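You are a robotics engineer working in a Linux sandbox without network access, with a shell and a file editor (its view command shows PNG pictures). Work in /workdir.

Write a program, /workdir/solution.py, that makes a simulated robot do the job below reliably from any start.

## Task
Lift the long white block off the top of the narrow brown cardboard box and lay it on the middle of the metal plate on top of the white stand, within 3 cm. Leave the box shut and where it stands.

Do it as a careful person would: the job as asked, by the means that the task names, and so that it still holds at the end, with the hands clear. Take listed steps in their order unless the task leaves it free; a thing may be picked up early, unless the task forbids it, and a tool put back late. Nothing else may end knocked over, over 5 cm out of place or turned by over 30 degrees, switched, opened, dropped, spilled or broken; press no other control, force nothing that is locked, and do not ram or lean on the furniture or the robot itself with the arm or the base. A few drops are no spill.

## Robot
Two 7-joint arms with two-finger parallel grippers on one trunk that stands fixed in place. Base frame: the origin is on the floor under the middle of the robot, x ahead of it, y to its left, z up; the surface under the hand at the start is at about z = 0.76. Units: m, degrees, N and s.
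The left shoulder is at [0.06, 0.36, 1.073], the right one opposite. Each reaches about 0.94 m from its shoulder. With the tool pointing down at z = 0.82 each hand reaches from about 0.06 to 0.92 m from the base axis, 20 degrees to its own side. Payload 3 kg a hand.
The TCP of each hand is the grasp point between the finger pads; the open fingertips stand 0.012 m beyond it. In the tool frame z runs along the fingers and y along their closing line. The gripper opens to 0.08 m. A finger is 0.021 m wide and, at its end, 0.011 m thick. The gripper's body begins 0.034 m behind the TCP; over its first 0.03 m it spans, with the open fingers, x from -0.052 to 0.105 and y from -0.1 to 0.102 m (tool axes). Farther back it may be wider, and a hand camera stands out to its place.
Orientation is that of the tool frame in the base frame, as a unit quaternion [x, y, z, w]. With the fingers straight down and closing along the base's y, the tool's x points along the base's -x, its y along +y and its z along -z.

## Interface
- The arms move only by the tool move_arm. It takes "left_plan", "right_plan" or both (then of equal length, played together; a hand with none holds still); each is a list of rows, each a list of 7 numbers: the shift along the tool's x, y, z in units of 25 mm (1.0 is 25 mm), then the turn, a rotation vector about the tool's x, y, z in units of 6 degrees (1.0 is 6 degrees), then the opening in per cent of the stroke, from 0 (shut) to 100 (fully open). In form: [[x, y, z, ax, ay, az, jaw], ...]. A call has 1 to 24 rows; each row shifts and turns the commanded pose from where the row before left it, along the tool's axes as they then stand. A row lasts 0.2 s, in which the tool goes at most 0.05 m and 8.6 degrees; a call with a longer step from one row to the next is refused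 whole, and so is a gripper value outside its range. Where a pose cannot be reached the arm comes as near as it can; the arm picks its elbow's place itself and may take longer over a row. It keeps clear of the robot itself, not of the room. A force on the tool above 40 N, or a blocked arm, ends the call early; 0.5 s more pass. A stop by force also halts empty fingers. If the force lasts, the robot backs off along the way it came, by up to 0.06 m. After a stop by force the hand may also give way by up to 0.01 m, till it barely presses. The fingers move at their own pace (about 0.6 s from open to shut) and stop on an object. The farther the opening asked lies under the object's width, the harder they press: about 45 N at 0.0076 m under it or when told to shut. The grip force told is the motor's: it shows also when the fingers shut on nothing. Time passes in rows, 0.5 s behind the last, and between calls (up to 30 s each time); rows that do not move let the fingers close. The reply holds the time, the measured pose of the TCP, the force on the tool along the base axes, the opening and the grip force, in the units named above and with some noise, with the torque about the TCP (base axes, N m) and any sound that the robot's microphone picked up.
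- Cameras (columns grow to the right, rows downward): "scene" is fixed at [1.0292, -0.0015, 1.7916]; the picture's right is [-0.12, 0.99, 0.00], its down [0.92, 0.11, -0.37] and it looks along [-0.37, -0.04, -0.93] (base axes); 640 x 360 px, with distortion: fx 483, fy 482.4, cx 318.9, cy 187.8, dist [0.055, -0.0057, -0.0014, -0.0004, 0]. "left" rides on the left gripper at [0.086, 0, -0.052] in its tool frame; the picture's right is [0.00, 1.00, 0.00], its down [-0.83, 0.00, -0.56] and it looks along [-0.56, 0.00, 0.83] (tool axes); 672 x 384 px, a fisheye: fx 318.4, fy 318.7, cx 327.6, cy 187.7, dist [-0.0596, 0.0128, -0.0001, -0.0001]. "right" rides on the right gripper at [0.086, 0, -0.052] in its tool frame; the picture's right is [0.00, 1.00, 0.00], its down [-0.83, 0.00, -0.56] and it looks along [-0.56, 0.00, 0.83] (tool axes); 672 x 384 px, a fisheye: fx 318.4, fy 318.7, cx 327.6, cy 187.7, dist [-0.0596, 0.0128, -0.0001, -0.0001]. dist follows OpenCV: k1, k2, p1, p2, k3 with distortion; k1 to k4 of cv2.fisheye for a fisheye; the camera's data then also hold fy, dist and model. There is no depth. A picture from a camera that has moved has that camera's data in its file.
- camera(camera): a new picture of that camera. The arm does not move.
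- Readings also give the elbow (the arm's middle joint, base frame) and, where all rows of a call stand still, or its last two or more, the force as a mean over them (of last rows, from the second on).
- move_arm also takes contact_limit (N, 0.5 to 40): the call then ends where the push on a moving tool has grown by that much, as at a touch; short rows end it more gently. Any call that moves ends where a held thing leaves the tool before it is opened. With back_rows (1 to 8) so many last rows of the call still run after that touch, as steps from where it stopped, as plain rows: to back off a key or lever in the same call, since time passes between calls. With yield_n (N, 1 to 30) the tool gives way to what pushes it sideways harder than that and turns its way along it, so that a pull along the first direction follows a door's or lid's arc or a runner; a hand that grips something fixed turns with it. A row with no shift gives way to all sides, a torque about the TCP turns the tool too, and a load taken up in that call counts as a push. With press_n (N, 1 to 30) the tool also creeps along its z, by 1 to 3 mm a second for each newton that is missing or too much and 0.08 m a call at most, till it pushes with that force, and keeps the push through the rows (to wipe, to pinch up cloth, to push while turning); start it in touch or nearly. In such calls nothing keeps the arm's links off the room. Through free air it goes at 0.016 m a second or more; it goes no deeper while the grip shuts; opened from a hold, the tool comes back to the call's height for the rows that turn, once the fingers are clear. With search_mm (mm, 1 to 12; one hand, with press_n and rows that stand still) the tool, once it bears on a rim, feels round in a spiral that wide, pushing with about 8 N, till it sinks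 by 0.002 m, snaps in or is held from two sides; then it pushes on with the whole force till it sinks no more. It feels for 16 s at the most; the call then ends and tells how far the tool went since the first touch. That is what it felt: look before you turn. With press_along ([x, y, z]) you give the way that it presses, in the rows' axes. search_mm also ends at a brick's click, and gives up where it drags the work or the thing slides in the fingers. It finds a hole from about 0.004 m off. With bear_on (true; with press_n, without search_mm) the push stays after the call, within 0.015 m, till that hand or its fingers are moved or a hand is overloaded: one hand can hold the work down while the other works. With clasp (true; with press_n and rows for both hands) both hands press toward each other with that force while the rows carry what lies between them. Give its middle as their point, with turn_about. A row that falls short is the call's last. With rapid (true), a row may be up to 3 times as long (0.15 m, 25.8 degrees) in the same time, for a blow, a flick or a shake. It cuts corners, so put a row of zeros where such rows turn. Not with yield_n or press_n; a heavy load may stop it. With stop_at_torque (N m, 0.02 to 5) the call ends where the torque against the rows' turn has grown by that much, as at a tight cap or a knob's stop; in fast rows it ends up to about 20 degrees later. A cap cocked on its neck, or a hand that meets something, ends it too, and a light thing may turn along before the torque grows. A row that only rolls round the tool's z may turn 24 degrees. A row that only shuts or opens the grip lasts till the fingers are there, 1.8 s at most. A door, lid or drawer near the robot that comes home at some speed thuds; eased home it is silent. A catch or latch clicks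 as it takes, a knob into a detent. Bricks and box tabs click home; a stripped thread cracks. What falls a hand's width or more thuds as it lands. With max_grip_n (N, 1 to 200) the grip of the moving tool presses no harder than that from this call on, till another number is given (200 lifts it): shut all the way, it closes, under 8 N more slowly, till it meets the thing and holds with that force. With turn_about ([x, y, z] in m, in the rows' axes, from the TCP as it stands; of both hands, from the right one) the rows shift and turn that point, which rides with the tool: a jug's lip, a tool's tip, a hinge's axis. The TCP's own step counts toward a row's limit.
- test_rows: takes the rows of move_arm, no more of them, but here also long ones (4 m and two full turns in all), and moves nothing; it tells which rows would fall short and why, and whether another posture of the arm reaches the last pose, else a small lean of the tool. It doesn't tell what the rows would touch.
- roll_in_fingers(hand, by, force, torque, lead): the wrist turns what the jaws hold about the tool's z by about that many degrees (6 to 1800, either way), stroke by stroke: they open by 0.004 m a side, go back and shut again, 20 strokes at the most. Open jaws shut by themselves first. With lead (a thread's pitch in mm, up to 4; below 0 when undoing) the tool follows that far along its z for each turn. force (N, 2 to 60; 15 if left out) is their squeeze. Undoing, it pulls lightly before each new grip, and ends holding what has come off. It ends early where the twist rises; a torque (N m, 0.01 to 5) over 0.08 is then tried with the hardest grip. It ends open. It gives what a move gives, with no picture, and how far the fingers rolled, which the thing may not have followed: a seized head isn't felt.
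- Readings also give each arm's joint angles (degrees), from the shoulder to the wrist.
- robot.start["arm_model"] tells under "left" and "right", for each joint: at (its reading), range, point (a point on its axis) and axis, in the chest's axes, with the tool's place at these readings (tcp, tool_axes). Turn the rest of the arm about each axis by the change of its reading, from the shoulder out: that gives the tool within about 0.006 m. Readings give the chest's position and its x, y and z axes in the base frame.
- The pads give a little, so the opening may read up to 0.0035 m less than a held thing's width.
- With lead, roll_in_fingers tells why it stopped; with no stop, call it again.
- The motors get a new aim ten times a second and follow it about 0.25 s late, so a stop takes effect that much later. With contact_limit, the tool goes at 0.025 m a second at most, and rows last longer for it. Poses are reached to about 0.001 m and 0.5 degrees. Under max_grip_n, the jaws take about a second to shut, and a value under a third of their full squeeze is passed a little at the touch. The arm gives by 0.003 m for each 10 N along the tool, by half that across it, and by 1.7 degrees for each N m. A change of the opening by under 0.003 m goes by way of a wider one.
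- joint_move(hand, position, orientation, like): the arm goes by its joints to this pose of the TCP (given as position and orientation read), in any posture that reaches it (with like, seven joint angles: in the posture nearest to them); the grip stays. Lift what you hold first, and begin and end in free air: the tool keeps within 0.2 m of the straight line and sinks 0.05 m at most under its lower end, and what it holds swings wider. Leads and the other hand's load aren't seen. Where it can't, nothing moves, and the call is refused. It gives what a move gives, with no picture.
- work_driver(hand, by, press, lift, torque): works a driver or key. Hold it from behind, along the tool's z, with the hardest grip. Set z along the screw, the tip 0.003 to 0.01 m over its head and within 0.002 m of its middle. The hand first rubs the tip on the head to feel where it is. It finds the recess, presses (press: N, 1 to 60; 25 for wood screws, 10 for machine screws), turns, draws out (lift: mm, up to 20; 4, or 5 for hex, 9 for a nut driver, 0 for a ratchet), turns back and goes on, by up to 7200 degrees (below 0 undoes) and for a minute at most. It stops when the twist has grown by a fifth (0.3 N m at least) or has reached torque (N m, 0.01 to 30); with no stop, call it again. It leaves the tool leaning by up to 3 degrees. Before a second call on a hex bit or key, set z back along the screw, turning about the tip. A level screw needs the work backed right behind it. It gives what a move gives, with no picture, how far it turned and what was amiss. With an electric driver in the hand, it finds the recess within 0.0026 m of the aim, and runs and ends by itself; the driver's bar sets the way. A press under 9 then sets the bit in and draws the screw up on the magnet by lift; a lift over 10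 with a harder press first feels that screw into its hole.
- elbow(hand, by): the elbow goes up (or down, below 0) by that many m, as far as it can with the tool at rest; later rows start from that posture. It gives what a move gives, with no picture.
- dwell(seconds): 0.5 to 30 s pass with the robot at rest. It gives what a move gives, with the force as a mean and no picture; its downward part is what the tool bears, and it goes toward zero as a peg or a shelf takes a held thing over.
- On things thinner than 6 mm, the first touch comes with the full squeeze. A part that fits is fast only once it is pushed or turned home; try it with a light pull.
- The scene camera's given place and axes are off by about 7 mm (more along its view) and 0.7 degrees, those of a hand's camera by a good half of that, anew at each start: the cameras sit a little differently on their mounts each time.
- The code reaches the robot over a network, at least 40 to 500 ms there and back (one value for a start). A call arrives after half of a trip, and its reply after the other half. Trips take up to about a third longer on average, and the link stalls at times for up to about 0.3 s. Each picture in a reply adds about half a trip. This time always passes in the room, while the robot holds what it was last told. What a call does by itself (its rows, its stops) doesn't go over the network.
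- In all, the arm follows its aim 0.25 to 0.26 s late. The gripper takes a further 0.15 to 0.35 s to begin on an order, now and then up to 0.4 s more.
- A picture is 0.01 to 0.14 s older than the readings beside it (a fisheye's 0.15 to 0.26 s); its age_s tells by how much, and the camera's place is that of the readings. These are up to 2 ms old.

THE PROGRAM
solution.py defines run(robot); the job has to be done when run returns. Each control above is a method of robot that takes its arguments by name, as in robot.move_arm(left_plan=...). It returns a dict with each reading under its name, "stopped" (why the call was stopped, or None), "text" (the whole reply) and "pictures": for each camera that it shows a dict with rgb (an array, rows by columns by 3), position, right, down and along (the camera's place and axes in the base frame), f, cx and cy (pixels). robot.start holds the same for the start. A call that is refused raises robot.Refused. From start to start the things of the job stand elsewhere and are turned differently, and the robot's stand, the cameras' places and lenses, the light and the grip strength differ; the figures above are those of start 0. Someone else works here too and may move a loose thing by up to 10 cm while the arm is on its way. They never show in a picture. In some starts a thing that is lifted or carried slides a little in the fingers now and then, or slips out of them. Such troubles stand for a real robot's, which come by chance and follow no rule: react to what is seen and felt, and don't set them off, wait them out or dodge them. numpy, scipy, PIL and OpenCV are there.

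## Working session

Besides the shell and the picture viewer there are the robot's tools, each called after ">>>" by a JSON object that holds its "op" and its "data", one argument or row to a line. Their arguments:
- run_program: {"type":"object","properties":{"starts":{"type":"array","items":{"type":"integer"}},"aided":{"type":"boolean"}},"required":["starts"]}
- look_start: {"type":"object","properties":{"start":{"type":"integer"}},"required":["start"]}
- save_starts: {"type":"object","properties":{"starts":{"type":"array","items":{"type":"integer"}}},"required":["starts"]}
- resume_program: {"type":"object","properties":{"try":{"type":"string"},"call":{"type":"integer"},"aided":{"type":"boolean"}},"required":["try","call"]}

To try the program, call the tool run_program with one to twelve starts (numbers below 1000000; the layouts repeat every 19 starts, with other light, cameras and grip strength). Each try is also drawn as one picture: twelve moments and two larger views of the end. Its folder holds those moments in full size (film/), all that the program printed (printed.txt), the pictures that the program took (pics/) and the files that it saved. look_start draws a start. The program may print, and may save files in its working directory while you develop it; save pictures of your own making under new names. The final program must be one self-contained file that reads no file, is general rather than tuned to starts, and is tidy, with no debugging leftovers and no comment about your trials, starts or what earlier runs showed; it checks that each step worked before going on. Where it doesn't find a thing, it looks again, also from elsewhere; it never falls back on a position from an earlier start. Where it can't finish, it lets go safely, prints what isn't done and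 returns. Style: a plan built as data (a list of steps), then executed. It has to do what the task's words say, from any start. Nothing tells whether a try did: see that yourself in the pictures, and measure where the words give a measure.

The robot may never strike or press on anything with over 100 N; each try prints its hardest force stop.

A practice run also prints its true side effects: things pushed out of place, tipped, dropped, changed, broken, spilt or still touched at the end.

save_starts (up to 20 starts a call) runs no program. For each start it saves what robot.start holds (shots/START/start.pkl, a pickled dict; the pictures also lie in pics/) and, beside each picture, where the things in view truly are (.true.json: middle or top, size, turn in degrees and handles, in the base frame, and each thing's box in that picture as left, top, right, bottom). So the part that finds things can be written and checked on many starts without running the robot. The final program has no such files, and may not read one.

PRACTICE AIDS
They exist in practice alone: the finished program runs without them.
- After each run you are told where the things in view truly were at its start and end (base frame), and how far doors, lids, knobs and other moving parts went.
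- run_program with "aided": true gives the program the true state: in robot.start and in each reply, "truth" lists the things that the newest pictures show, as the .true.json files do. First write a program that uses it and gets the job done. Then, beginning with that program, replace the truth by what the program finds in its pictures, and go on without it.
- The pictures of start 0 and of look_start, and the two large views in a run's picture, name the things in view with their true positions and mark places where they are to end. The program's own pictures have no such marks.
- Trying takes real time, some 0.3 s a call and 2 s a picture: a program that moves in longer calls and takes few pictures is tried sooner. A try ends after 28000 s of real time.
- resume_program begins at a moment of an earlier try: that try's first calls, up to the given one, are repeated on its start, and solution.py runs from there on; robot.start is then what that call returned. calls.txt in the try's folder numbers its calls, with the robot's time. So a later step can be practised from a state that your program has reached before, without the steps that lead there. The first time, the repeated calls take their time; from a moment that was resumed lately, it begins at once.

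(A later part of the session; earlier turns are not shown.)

View /workdir/m_scene_0.png

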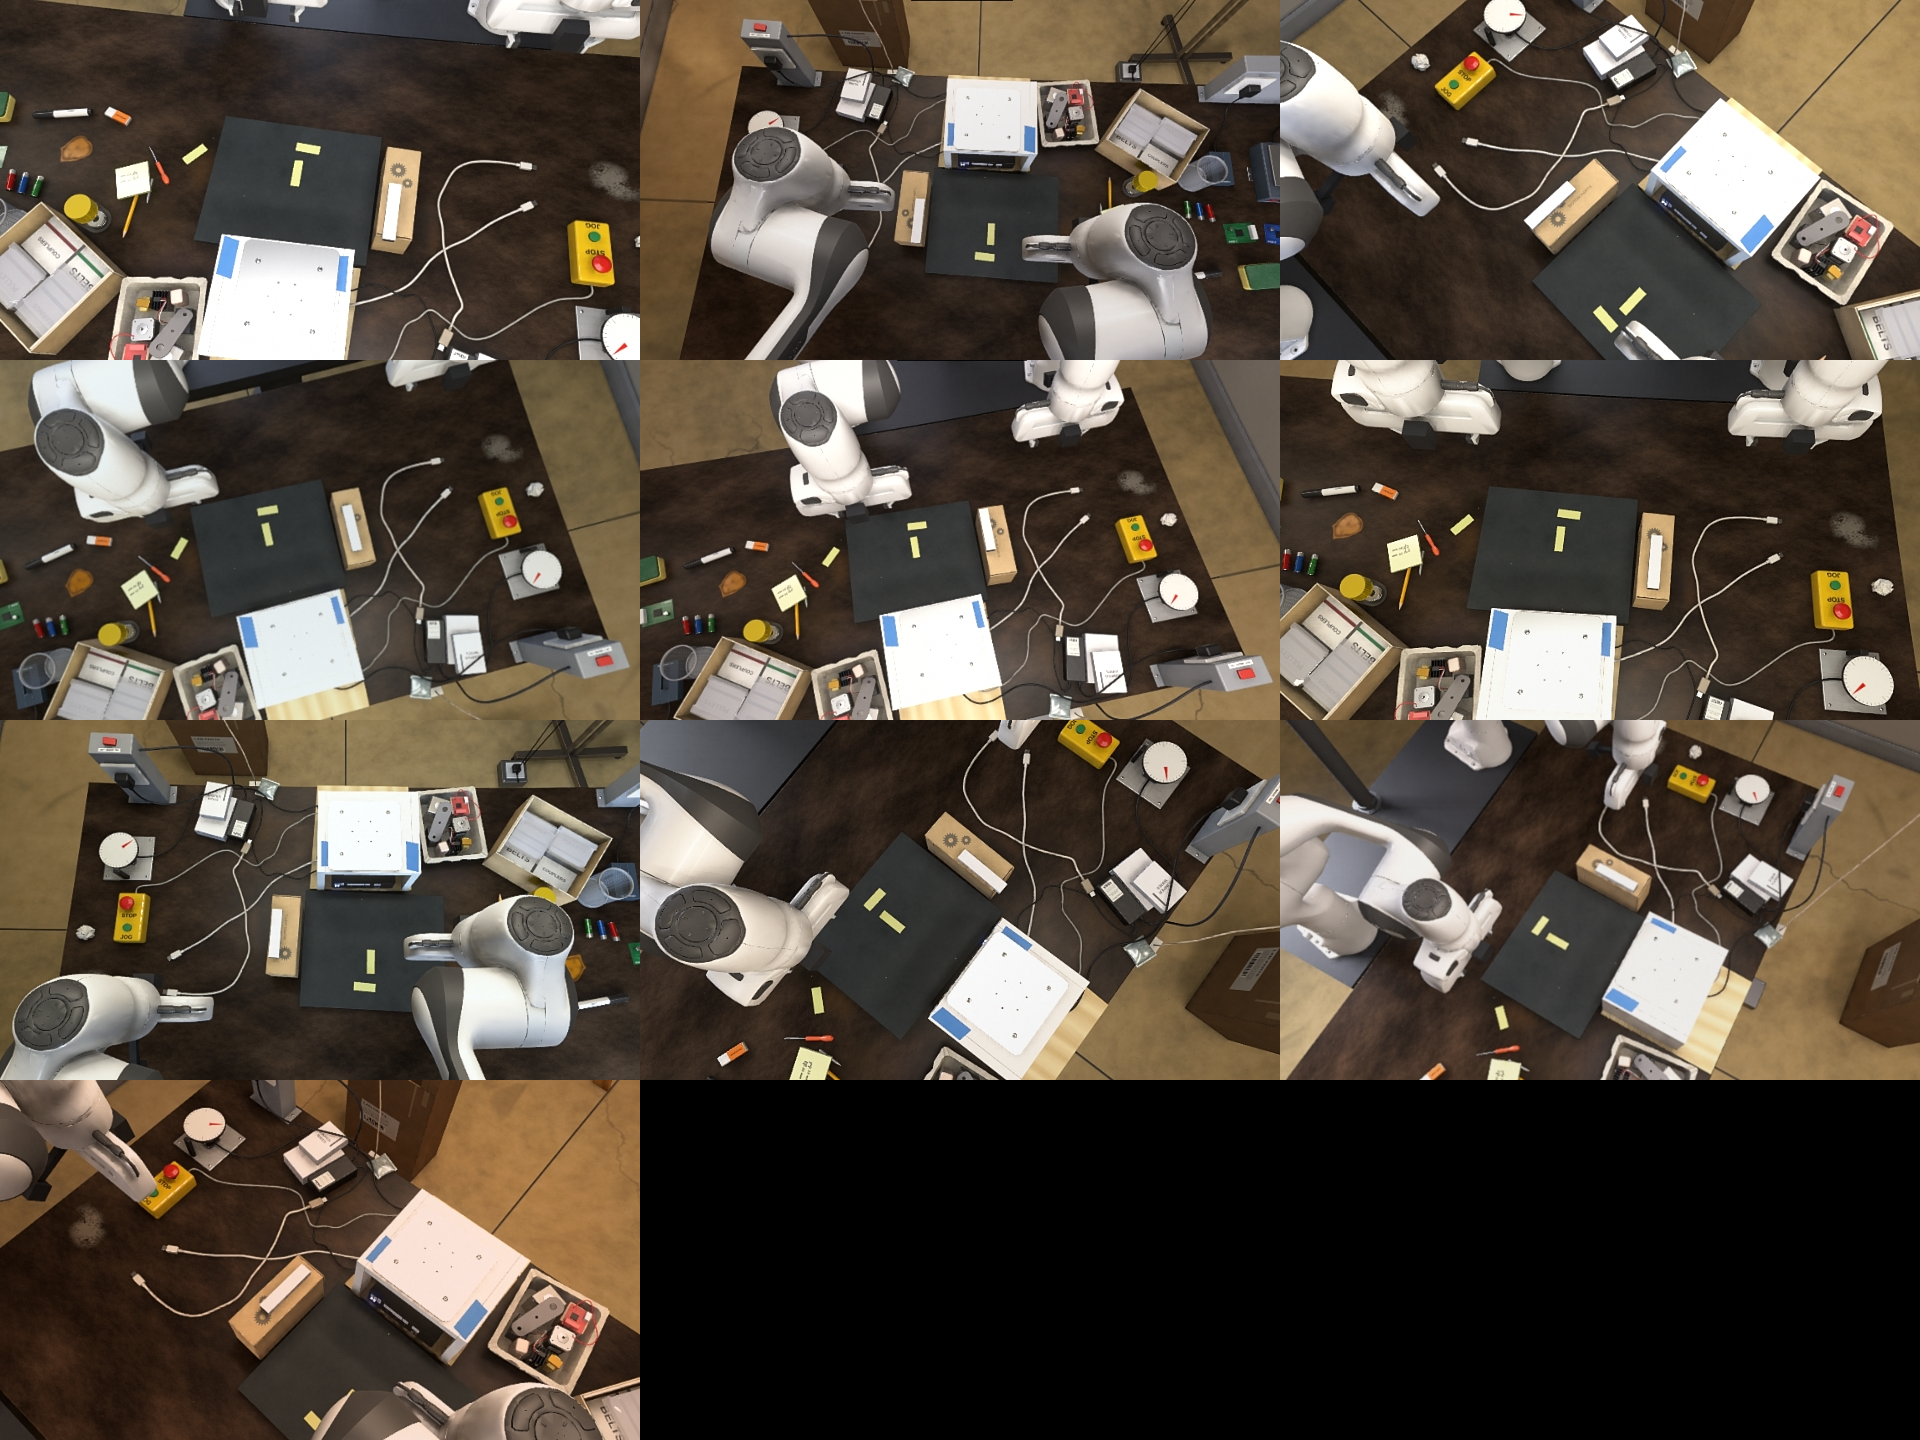

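View /workdir/m_scene_10.png

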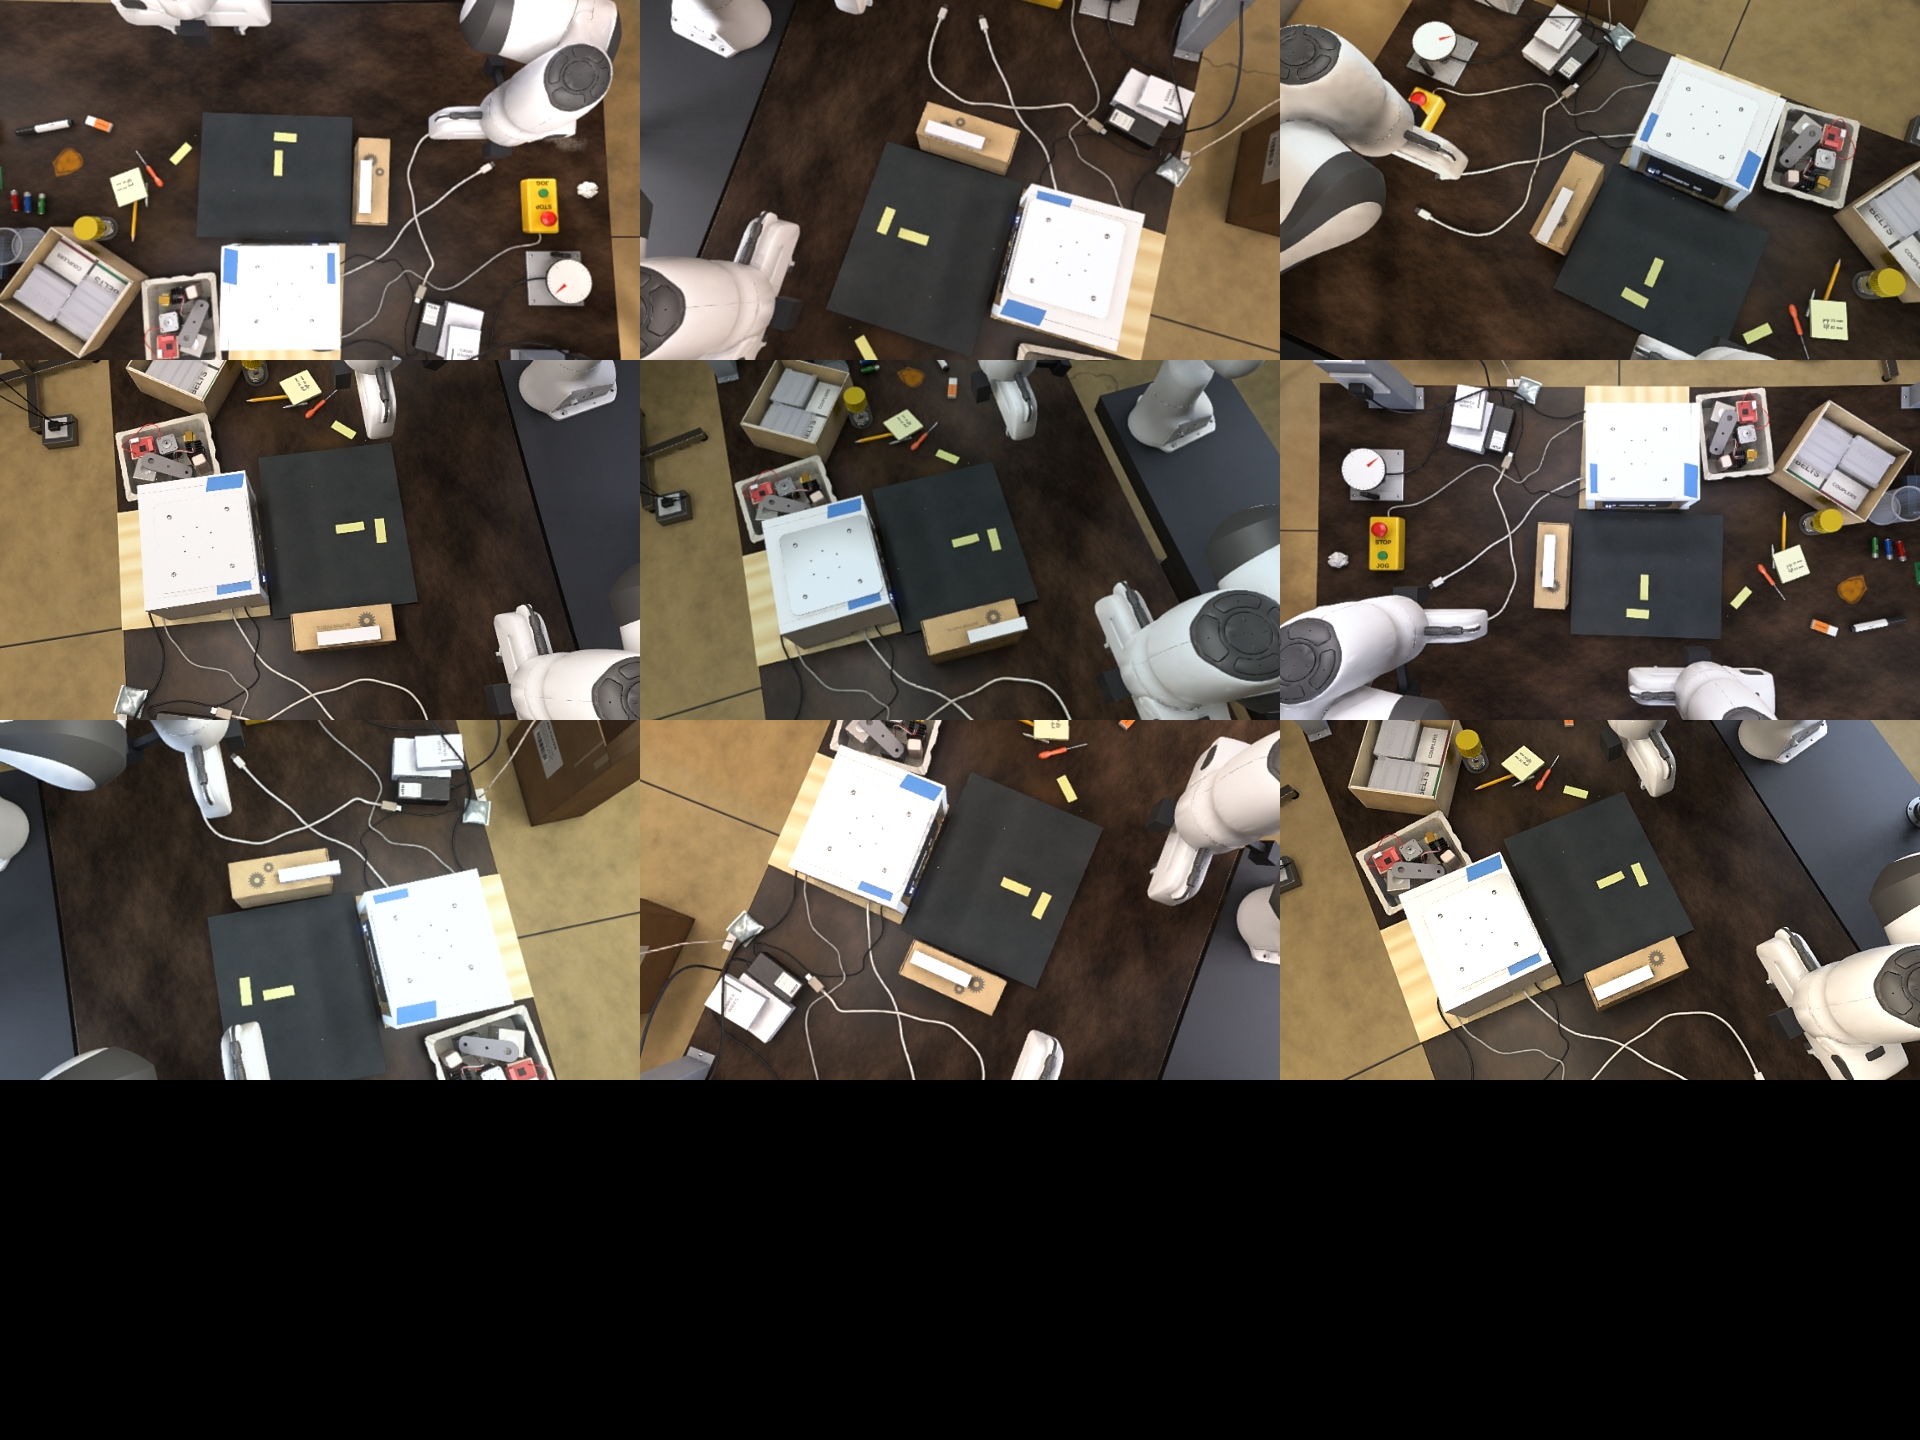

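View /workdir/m_right_0.png

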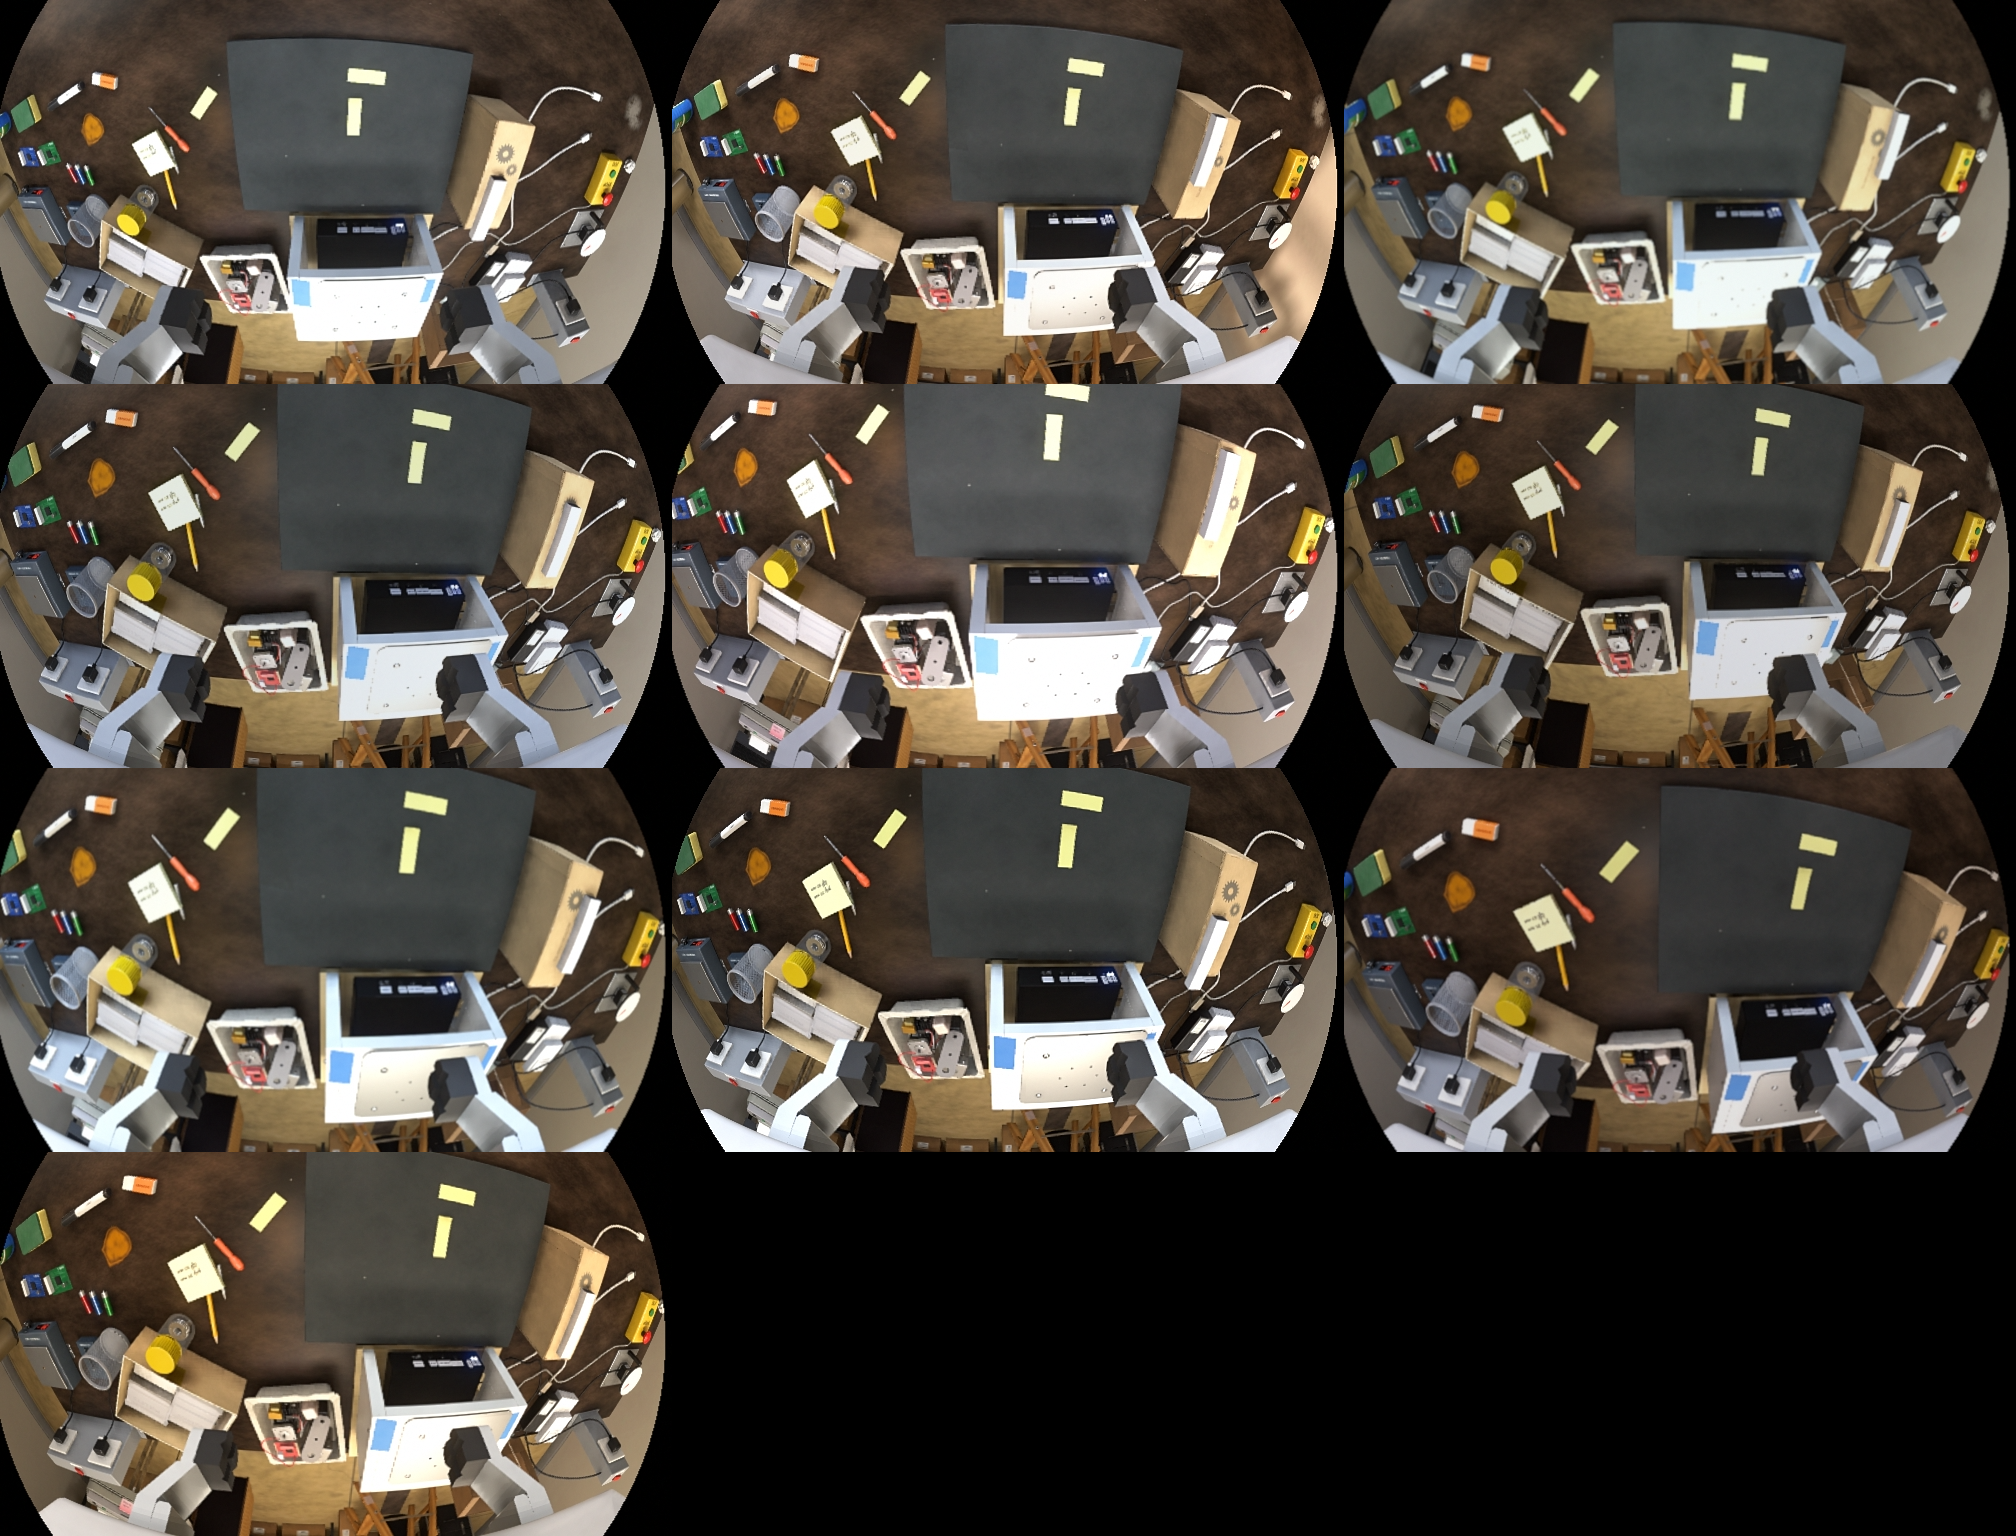

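View /workdir/m_left_0.png

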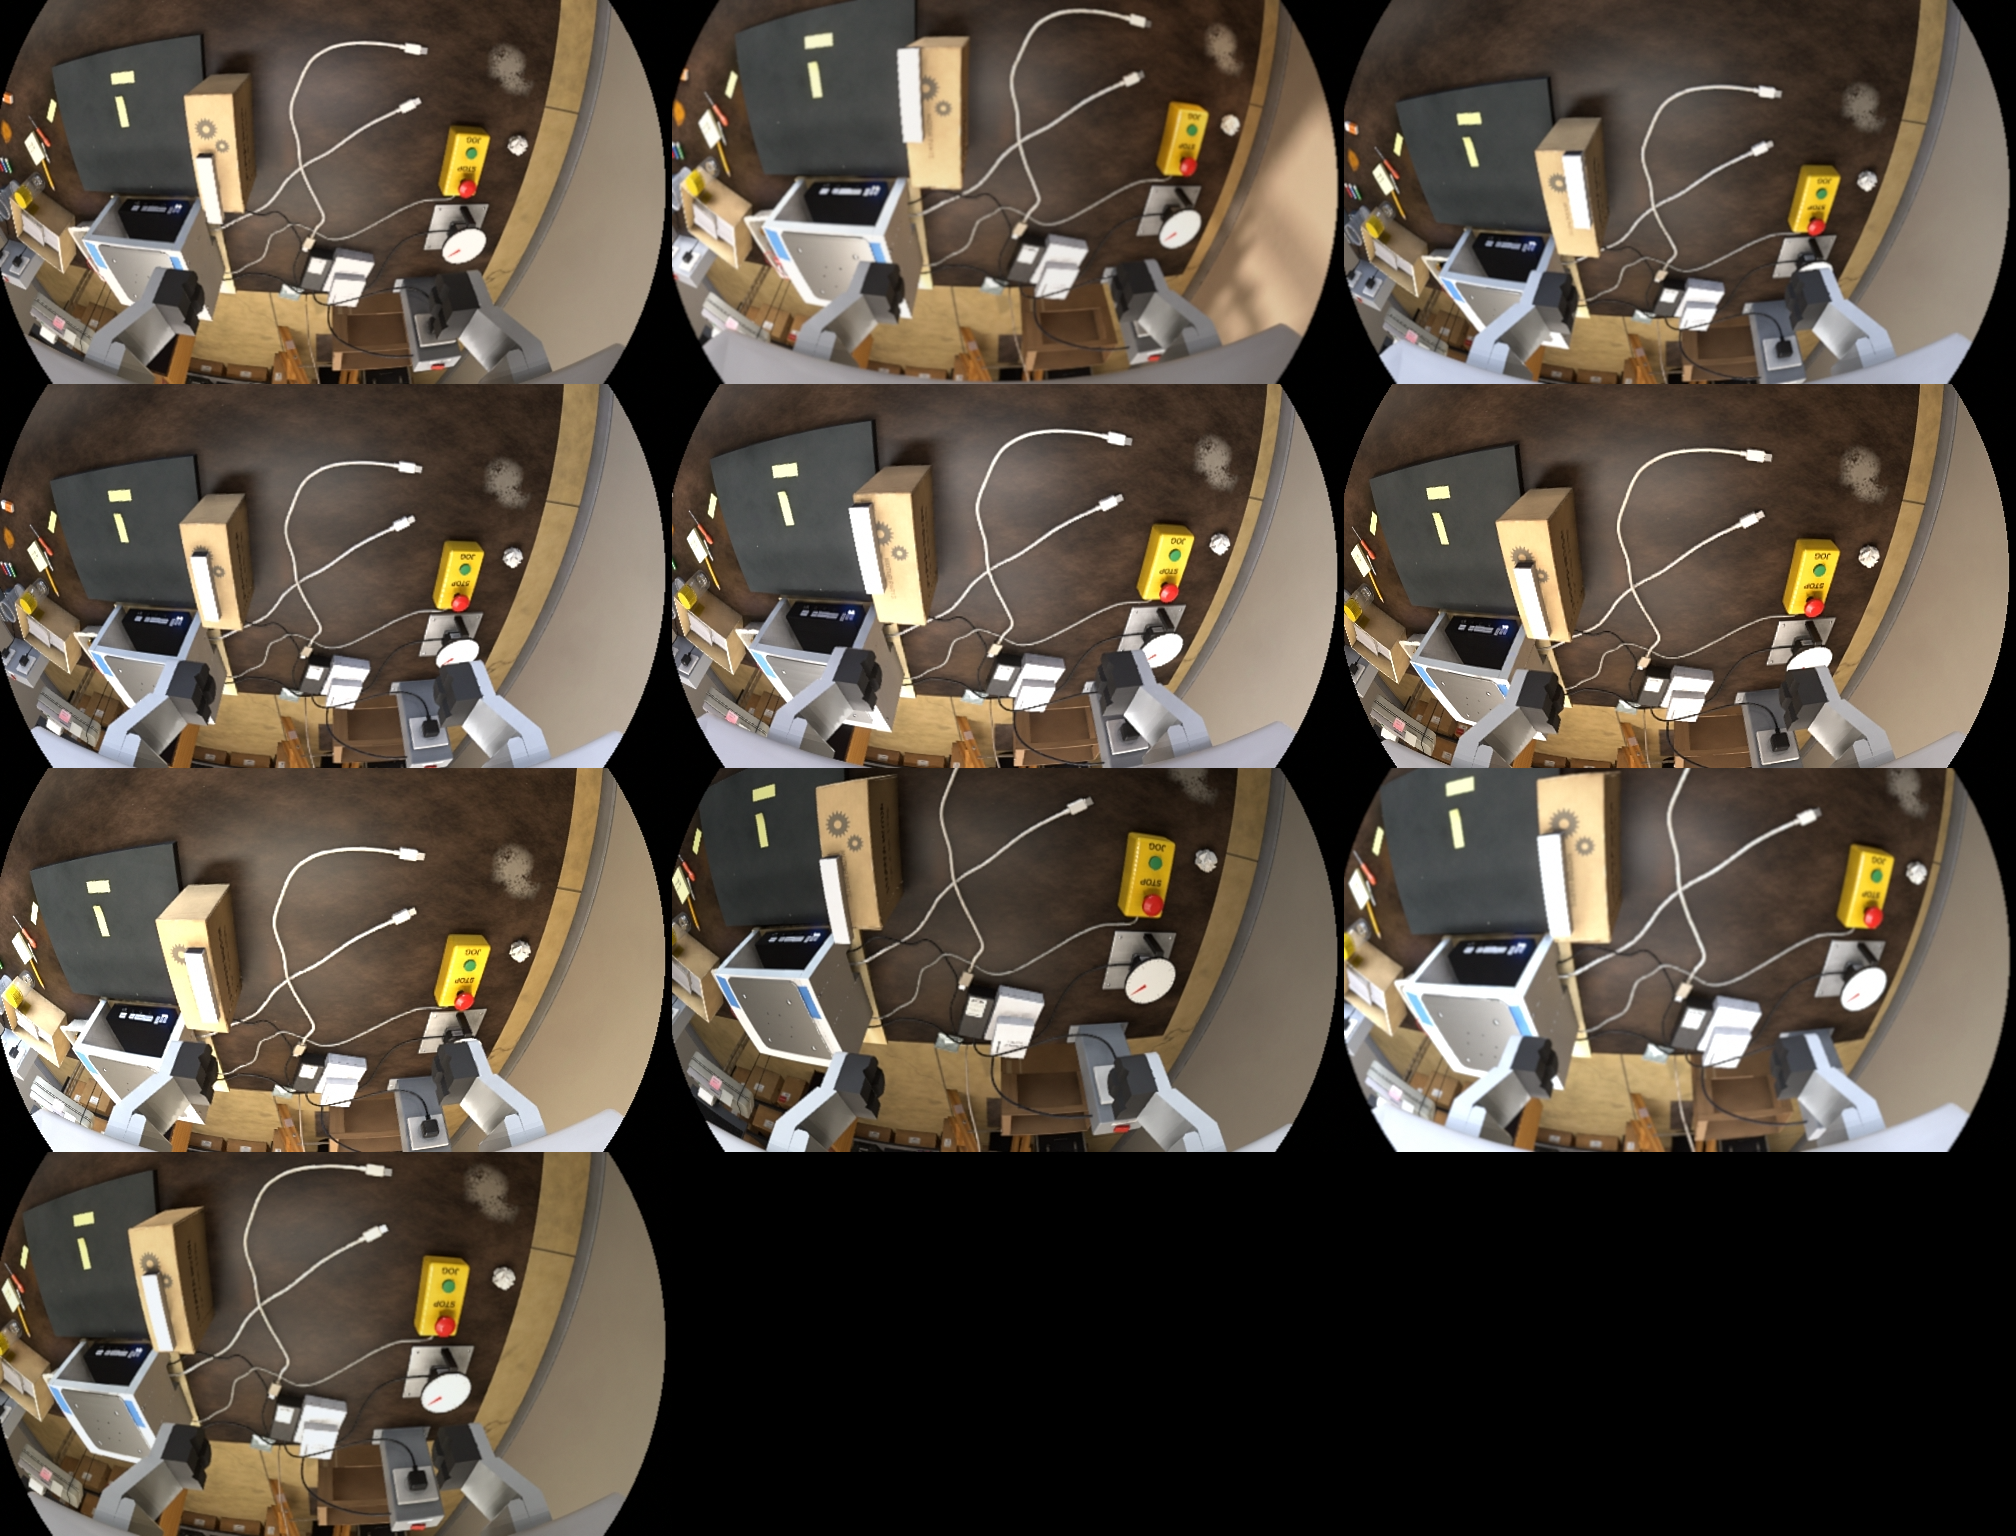

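```bash
cd /workdir; cat > kin.py <<'E'
import pickle, numpy as np
from scipy.spatial.transform import Rotation as R
from scipy.optimize import least_squares
d=pickle.load(open('shots/18/start.pkl','rb'))
def fk(m,q):
    Rm=np.eye(3); t=np.zeros(3)
    for a,p,ax,qq in zip(m['at'],m['point'],m['axis'],q):
        r=R.from_rotvec(np.radians(qq-a)*np.array(ax)/np.linalg.norm(ax)).as_matrix(); p=np.array(p)
        t=t+Rm@(p-r@p); Rm=Rm@r
    return Rm@m['tcp']+t+d['chest position'], Rm@np.array(m['tool_axes']).T
def ori(yaw,tilt):
    return (R.from_euler('z',yaw,degrees=True)*R.from_euler('y',-tilt,degrees=True)*R.from_euler('x',180,degrees=True)).as_matrix()
def ik(h,p,Rt,q0=None):
    m=d['arm_model'][h]; rg=np.array(m['range'])
    q0=np.array([20,30,0,70,0,110,-170.]) if q0 is None else q0
    def f(q):
        pp,RR=fk(m,q); return np.r_[(pp-p)*1000,np.degrees(R.from_matrix(RR@Rt.T).as_rotvec())*5,(q-q0)*0.002]
    s=least_squares(f,q0,bounds=(rg[:,0],rg[:,1])); return s.x,np.linalg.norm(s.fun[:6])
if __name__=='__main__':
  for P in [(0.95,-0.14),(0.9,0.01),(0.9,-0.09)]:
    for tilt in [20,25,30,35,40]:
      for off in [0.02,0.035]:
        yaw=np.degrees(np.arctan2(P[1]+.36,P[0]-.06)); u=np.array([np.cos(np.radians(yaw)),np.sin(np.radians(yaw)),0])
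        q,e=ik('right',np.array([*P,0.947])-off*u,ori(yaw,tilt))
        print(P,tilt,off,q.round(0),round(e,1))
  for B in [(0.634,0.188),(0.612,0.011),(0.717,0.059),(0.649,0.174)]:
    q,e=ik('right',np.array([B[0]-.03,B[1],0.893]),ori(-2,33)); print(B,q.round(0),round(e,1))
E
python3 kin.py
python3 - <<'E'
import cv2, numpy as np
a=cv2.imread('/workdir/shots/7/pics/000_scene.png')[190:360,270:470]
b=cv2.imread('/workdir/shots/14/pics/000_scene.png')[120:290,90:290]
cv2.imwrite('/workdir/z.png',cv2.resize(np.hstack([a,b]),None,fx=3,fy=3,interpolation=cv2.INTER_CUBIC))
E
```

```text
(0.95, -0.14) 20 0.02 [  14.   73.   -0.   27.    0.   58. -180.] 21.4
(0.95, -0.14) 20 0.035 [  14.   73.   -0.   27.    0.   60. -180.] 8.5
(0.95, -0.14) 25 0.02 [  14.   74.   -0.   27.    0.   54. -180.] 9.3
(0.95, -0.14) 25 0.035 [  14.   66.    0.   40.   -0.   49. -180.] 0.0
(0.95, -0.14) 30 0.02 [  14.   70.    0.   36.   -0.   44. -180.] 0.0
(0.95, -0.14) 30 0.035 [  14.   61.    1.   52.   -1.   37. -180.] 0.0
(0.95, -0.14) 35 0.02 [  14.   64.    1.   49.   -1.   32. -180.] 0.0
(0.95, -0.14) 35 0.035 [  13.   58.    1.   59.   -1.   28. -179.] 0.0
(0.95, -0.14) 40 0.02 [  13.   62.    1.   56.   -2.   23. -179.] 0.0
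(0.95, -0.14) 40 0.035 [  13.   57.    1.   64.   -2.   19. -179.] 0.0
(0.9, 0.01) 20 0.02 [  24.   73.   -0.   27.    0.   58. -180.] 22.4
(0.9, 0.01) 20 0.035 [  24.   73.   -0.   27.    0.   60. -180.] 9.4
(0.9, 0.01) 25 0.02 [  24.   74.   -0.   27.    0.   54. -180.] 10.3
(0.9, 0.01) 25 0.035 [  23.   67.    2.   38.   -2.   50. -179.] 0.0
(0.9, 0.01) 30 0.02 [  23.   71.    2.   33.   -2.   46. -180.] 0.0
(0.9, 0.01) 30 0.035 [  22.   61.    3.   51.   -3.   38. -179.] 0.0
(0.9, 0.01) 35 0.02 [  23.   64.    2.   48.   -3.   33. -179.] 0.0
(0.9, 0.01) 35 0.035 [  22.   59.    3.   59.   -4.   28. -178.] 0.0
(0.9, 0.01) 40 0.02 [  22.   62.    3.   55.   -4.   23. -178.] 0.0
(0.9, 0.01) 40 0.035 [  22.   57.    3.   64.   -5.   19. -177.] 0.0
(0.9, -0.09) 20 0.02 [  17.   62.    1.   45.   -1.   52. -180.] 0.0
(0.9, -0.09) 20 0.035 [  17.   56.    1.   57.   -1.   47. -179.] 0.0
(0.9, -0.09) 25 0.02 [  17.   57.    1.   56.   -2.   41. -179.] 0.0
(0.9, -0.09) 25 0.035 [  17.   52.    2.   65.   -2.   38. -179.] 0.0
(0.9, -0.09) 30 0.02 [  17.   54.    2.   64.   -2.   32. -179.] 0.0
(0.9, -0.09) 30 0.035 [  17.   51.    2.   71.   -2.   29. -179.] 0.0
(0.9, -0.09) 35 0.02 [  16.   53.    2.   69.   -3.   23. -178.] 0.0
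(0.9, -0.09) 35 0.035 [  16.   49.    2.   75.   -3.   20. -178.] 0.0
(0.9, -0.09) 40 0.02 [  16.   52.    2.   73.   -4.   15. -178.] 0.0
(0.9, -0.09) 40 0.035 [  16.   49.    2.   79.   -4.   12. -177.] 0.0
(0.634, 0.188) [  60.   45.  -16.   87.  -29.   32. -104.] 0.0
(0.612, 0.011) [ 44.  24.  -9. 119. -59.  18. -88.] 0.0
(0.717, 0.059) [  56.   42.  -24.   97.  -17.   19. -122.] 0.0
(0.649, 0.174) [  59.   45.  -17.   88.  -28.   30. -106.] 0.0
```

View /workdir/z.png

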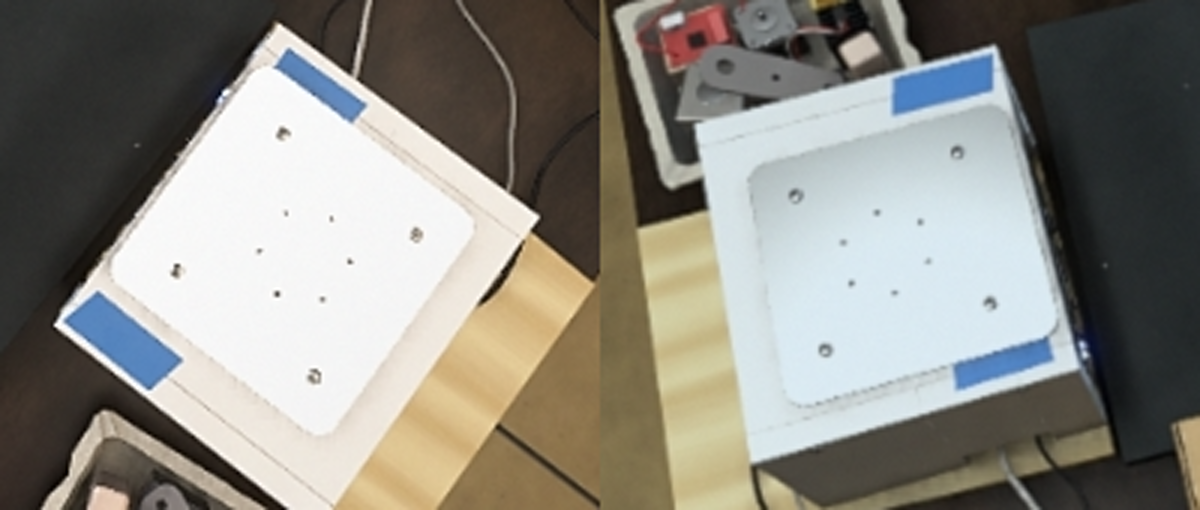

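```bash
cd /workdir; cat > solution.py <<'E'
import numpy as np, pickle
from scipy.spatial.transform import Rotation as R
def ori(yaw,tilt):
    return R.from_euler('z',yaw,degrees=True)*R.from_euler('y',-tilt,degrees=True)*R.from_euler('x',180,degrees=True)
def run(robot):
    st={'r':robot.start,'jaw':100}; H='right'; log=[]
    def rec(tag,r):
        st['r']=r; log.append((tag,r))
        print(tag,r.get('stopped'),r.get('clock'),r[H+'_position'],r[H+'_wrist_force'],r[H+'_torque'],r[H+'_gripper_width'],r[H+'_finger_force'],r[H+'_joint angles'],list(r.get('pictures',{})))
        for t in r.get('truth',[]) or []:
            if t['name']=='white block': print('   blk',t['centre'],t['top_z'])
        return r
    def pose(): return np.array(st['r'][H+'_position']),R.from_quat(st['r'][H+'_orientation'])
    def rows(p,o,step=0.04):
        p0,o0=pose(); rv=(o0.inv()*o).as_rotvec()
        n=int(max(1,np.ceil(np.linalg.norm(p-p0)/step),np.ceil(np.degrees(np.linalg.norm(rv))/8)))
        out=[]
        for i in range(n):
            oi=o0*R.from_rotvec(rv*i/n)
            out.append([*(oi.inv().apply((p-p0)/n)/0.025),*(np.degrees(rv/n)/6),st['jaw']])
        return [[float(v) for v in r] for r in out]
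    def go(tag,p,o,step=0.04,**k):
        rs=rows(np.array(p),o,step)
        for i in range(0,len(rs),24):
            r=rec(tag,robot.move_arm(**{H+'_plan':rs[i:i+24]},**k))
        p1,o1=pose(); print('   err',(p1-p).round(4),np.degrees((o1*o.inv()).as_rotvec()).round(2))
        return r
    def cam(tag,c=H):
        r=robot.camera(camera=c); log.append((tag,r)); print(tag,list(r.keys()),r['text'][:300]); return r
    T={t['name']:t for t in robot.start['truth']}
    b=np.array(T['white block']['centre']); c=np.array(T['white block']['corners']); L=c[0]-c[1]; yaw=np.degrees(np.arctan2(L[1],L[0]))
    P=np.array(T['mounting plate']['top'])
    print('roll test',robot.test_rows(right_plan=[[0,0,0,0,0,-15,100]]*2))
    r=rec('roll',robot.move_arm(right_plan=[[0,0,0,0,0,-3.75,100]]*6))
    print(r['text'])
    tilt=30
    py=np.degrees(np.arctan2(P[1]+.36,P[0]-.06)); pu=np.array([np.cos(np.radians(py)),np.sin(np.radians(py)),0])
    u=L/np.linalg.norm(L); o=ori(yaw,tilt); po=ori(py,tilt)
    go('mid',b-0.05*u+[0,-0.1,0.2],o)
    print(robot.test_rows(right_plan=rows(P-0.05*pu+[0,0,0.12],po)))
    go('plate_hi',P-0.06*pu+[0,0,0.13],po); cam('c_plate')
    go('plate_hi2',P-0.06*pu+[0,0.05,0.08],po); cam('c_plate2')
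    go('blk_hi',b-0.04*u+[0,0,0.14],o); cam('c_blk')
    st['jaw']=65
    go('blk_lo',b-0.025*u+[0,0,0.06],o); cam('c_blk2')
    g=b-0.025*u; g[2]=0.875+0.0157-0.004
    r=go('touch',g,o,step=0.005,contact_limit=3); print(r['text'])
    go('up',pose()[0]+[0,0,0.002],o)
    st['jaw']=0
    r=rec('grip',robot.move_arm(right_plan=[[0,0,0,0,0,0,0]])); print(r['text'])
    go('lift',pose()[0]+[0,0,0.12],o,step=0.02); cam('c_lift'); cam('s_lift','scene'); cam('l_lift','left')
    rec('dwell',robot.dwell(seconds=1))
    g=P-0.025*pu+[0,0,0.06]
    go('carry',g,po,step=0.025); cam('c_carry')
    r=go('down',g-[0,0,0.05],po,step=0.005,contact_limit=3); print(r['text']); cam('c_down')
    st['jaw']=65
    rec('open',robot.move_arm(right_plan=[[0,0,0,0,0,0,65]]))
    go('ret',pose()[0]+[0,0,0.10]-0.03*pu,po,step=0.02); cam('c_end'); cam('s_end','scene')
    pickle.dump(log,open('log.pkl','wb'))
E
```

```text
(no output)
```

>>> {"op": "run_program", "data": {
  "starts": [3],
  "aided": true
}}

```text
start 3: the program ran to its end; ended at 33 s after 28 calls; force stops 0; side effects: none; picture: runs/002_start3/film.png
truly, at the start (base frame, m): white block middle [0.711, 0.048, 0.883]; mounting plate top [0.95, -0.14, 0.928], turned -90.0 degrees; yellow sticky flag middle [0.649, -0.169, 0.779], turned 178.0 degrees; cardboard box lid middle [0.711, 0.054, 0.874], turned to -0.0 degrees (shut 0.0, open 150.0); yellow sticky flag middle [0.585, -0.152, 0.777], turned 85.0 degrees; black board middle [0.684, -0.177, 0.768], turned -92.0 degrees; yellow sticky flag middle [0.624, -0.418, 0.76], turned 138.0 degrees; small screwdriver middle [0.663, -0.494, 0.767], turned -53.0 degrees; flat usb plug middle [0.566, 0.356, 0.764], turned -5.0 degrees; driver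 bit middle [0.729, -0.499, 0.763], turned -88.0 degrees
truly, at the end (base frame, m): white block middle [0.949, -0.14, 0.936]; mounting plate top [0.95, -0.14, 0.928], turned -90.0 degrees; white stand middle [1.008, -0.145, 0.844], turned -90.0 degrees; control box middle [0.93, -0.148, 0.798], turned -90.0 degrees; cardboard box lid middle [0.711, 0.054, 0.874], turned to -0.0 degrees (shut 0.0, open 150.0); grey link plate middle [1.03, -0.357, 0.823], turned -109.0 degrees; pink relay middle [0.961, -0.366, 0.792], turned -72.0 degrees; servo lead middle [1.0, -0.381, 0.815]; servo lead middle [0.995, -0.383, 0.812]; black servo middle [1.005, -0.348, 0.781], turned -84.0 degrees; servo plug middle [0.971, -0.403, 0.815], turned -84.0 degrees; black board middle [0.684, -0.177, 0.768], turned -92.0 degrees; black heat sink middle [0.971, -0.399, 0.788], turned -84.0 degrees; cardboard box middle [0.707, 0.055, 0.816], turned -93.0 degrees; grey gearbox middle [1.075, -0.356, 0.796], turned -109.0 degrees; yellow sticky flag middle [0.649, -0.169, 0.779], turned 178.0 degrees
truly, parts that move: cardboard box lid turns from 0 (shut) to 150 (open) degrees: -0 at the start, -0 to -0 on the way, -0 at the end; self test button slides from 0 (shut) to 2 (open) mm: -0 at the start, -0 to -0 on the way, -0 at the end; home button slides from 0 (shut) to 2 (open) mm: -0 at the start, -0 to -0 on the way, -0 at the end; clear button slides from 0 (shut) to 2 (open) mm: -0 at the start, -0 to -0 on the way, -0 at the end; control box power switch turns from -9 (shut) to 9 (open) degrees: 9 at the start, 9 to 9 on the way, 9 at the end
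opped', 'text', 'taken', 'truth', 'pictures'] taken
l_lift ['stopped', 'text', 'taken', 'truth', 'pictures'] taken
dwell None 22.4 [0.685, 0.0506, 1.0137] [0.1, 0.5, -0.1] [0.02, 0.01, 0.02] 0.0043 40.5 [29.4, 28.7, 7.2, 94.2, -35.8, 38.5, -117.6] []
   blk [0.709, 0.049, 1.007] 1.022
carry None 25.6 [0.9282, -0.1454, 0.9866] [-0.3, 0.1, 0.2] [-0.04, -0.02, -0.04] 0.0043 40.1 [6.1, 66.4, 19.7, 38.2, -21.2, 47.0, -174.0] []
   blk [0.952, -0.14, 0.98] 0.995
   err [ 0.0025  0.0006 -0.0014] [ 0.47 -0.31  0.03]
c_carry ['stopped', 'text', 'taken', 'truth', 'pictures'] taken
down stopped in row 10 (right hand): the force on the tool changed by as much as was asked; the commanded pose now lies on the row's line, as far along as the tool got 28.4 [0.9255, -0.1462, 0.9494] [0.6, -0.2, 1.8] [0.01, -0.02, -0.02] 0.0044 39.9 [5.6, 66.7, 18.9, 42.9, -22.2, 42.4, -172.7] []
   blk [0.949, -0.141, 0.943] 0.958
   err [-0.0002 -0.0002  0.0114] [-0.13 -0.13 -0.02]
clock: 28.4
left_position: [0.5292, 0.2285, 1.1851]
left_orientation: [0.0, 1.0, 0.0, 0.0]
left_wrist_force: [0.4, 0.6, 0.2]
left_torque: [-0.03, 0.0, 0.02]
left_gripper_width: 0.08
left_finger_force: 0.1
left_joint angles: [6.9, -13.6, 7.8, 116.7, 1.9, 76.8, 14.1]
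left_elbow: [0.0666, 0.347, 1.3978]
right_position: [0.9255, -0.1462, 0.9494]
right_orientation: [0.959, 0.117, 0.258, -0.03]
right_wrist_force: [0.6, -0.2, 1.8]
right_torque: [0.01, -0.02, -0.02]
right_gripper_width: 0.0044
right_finger_force: 39.9
right_joint angles: [5.6, 66.7, 18.9, 42.9, -22.2, 42.4, -172.7]
right_elbow: [0.3762, -0.3026, 1.1294]
right joints allow a turn about the tool's z of: [310.0, -40.0]
chest position: [0.0001, -0.0001, 1.0729]
chest axes: [[1.0, 0.0, 0.0], [0.0, 1.0, 0.0], [0.0, 0.0, 1.0]]
stopped in row 10 (right hand): the force on the tool changed by as much as was asked; the commanded pose now lies on the row's line, as far along as the tool got
c_down ['stopped', 'text', 'taken', 'truth', 'pictures'] taken
open None 30.2 [0.925, -0.1467, 0.949] [-0.3, -0.5, 0.1] [-0.03, 0.01, -0.01] 0.0528 0.1 [5.5, 66.8, 19.1, 42.7, -22.0, 42.9, -172.9] []
   blk [0.949, -0.14, 0.936] 0.944
ret None 32.2 [0.8958, -0.1523, 1.0483] [0.3, -0.2, -0.1] [0.01, 0.0, -0.01] 0.0528 0.1 [1.6, 50.4, 21.3, 58.4, -21.5, 44.3, -171.1] []
   blk [0.949, -0.14, 0.936] 0.944
   err [-0.0001  0.0016 -0.0007] [-0.06  0.21  0.02]
c_end ['stopped', 'text', 'taken', 'truth', 'pictures'] taken
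s_end ['stopped', 'text', 'taken', 'truth', 'pictures'] taken
```

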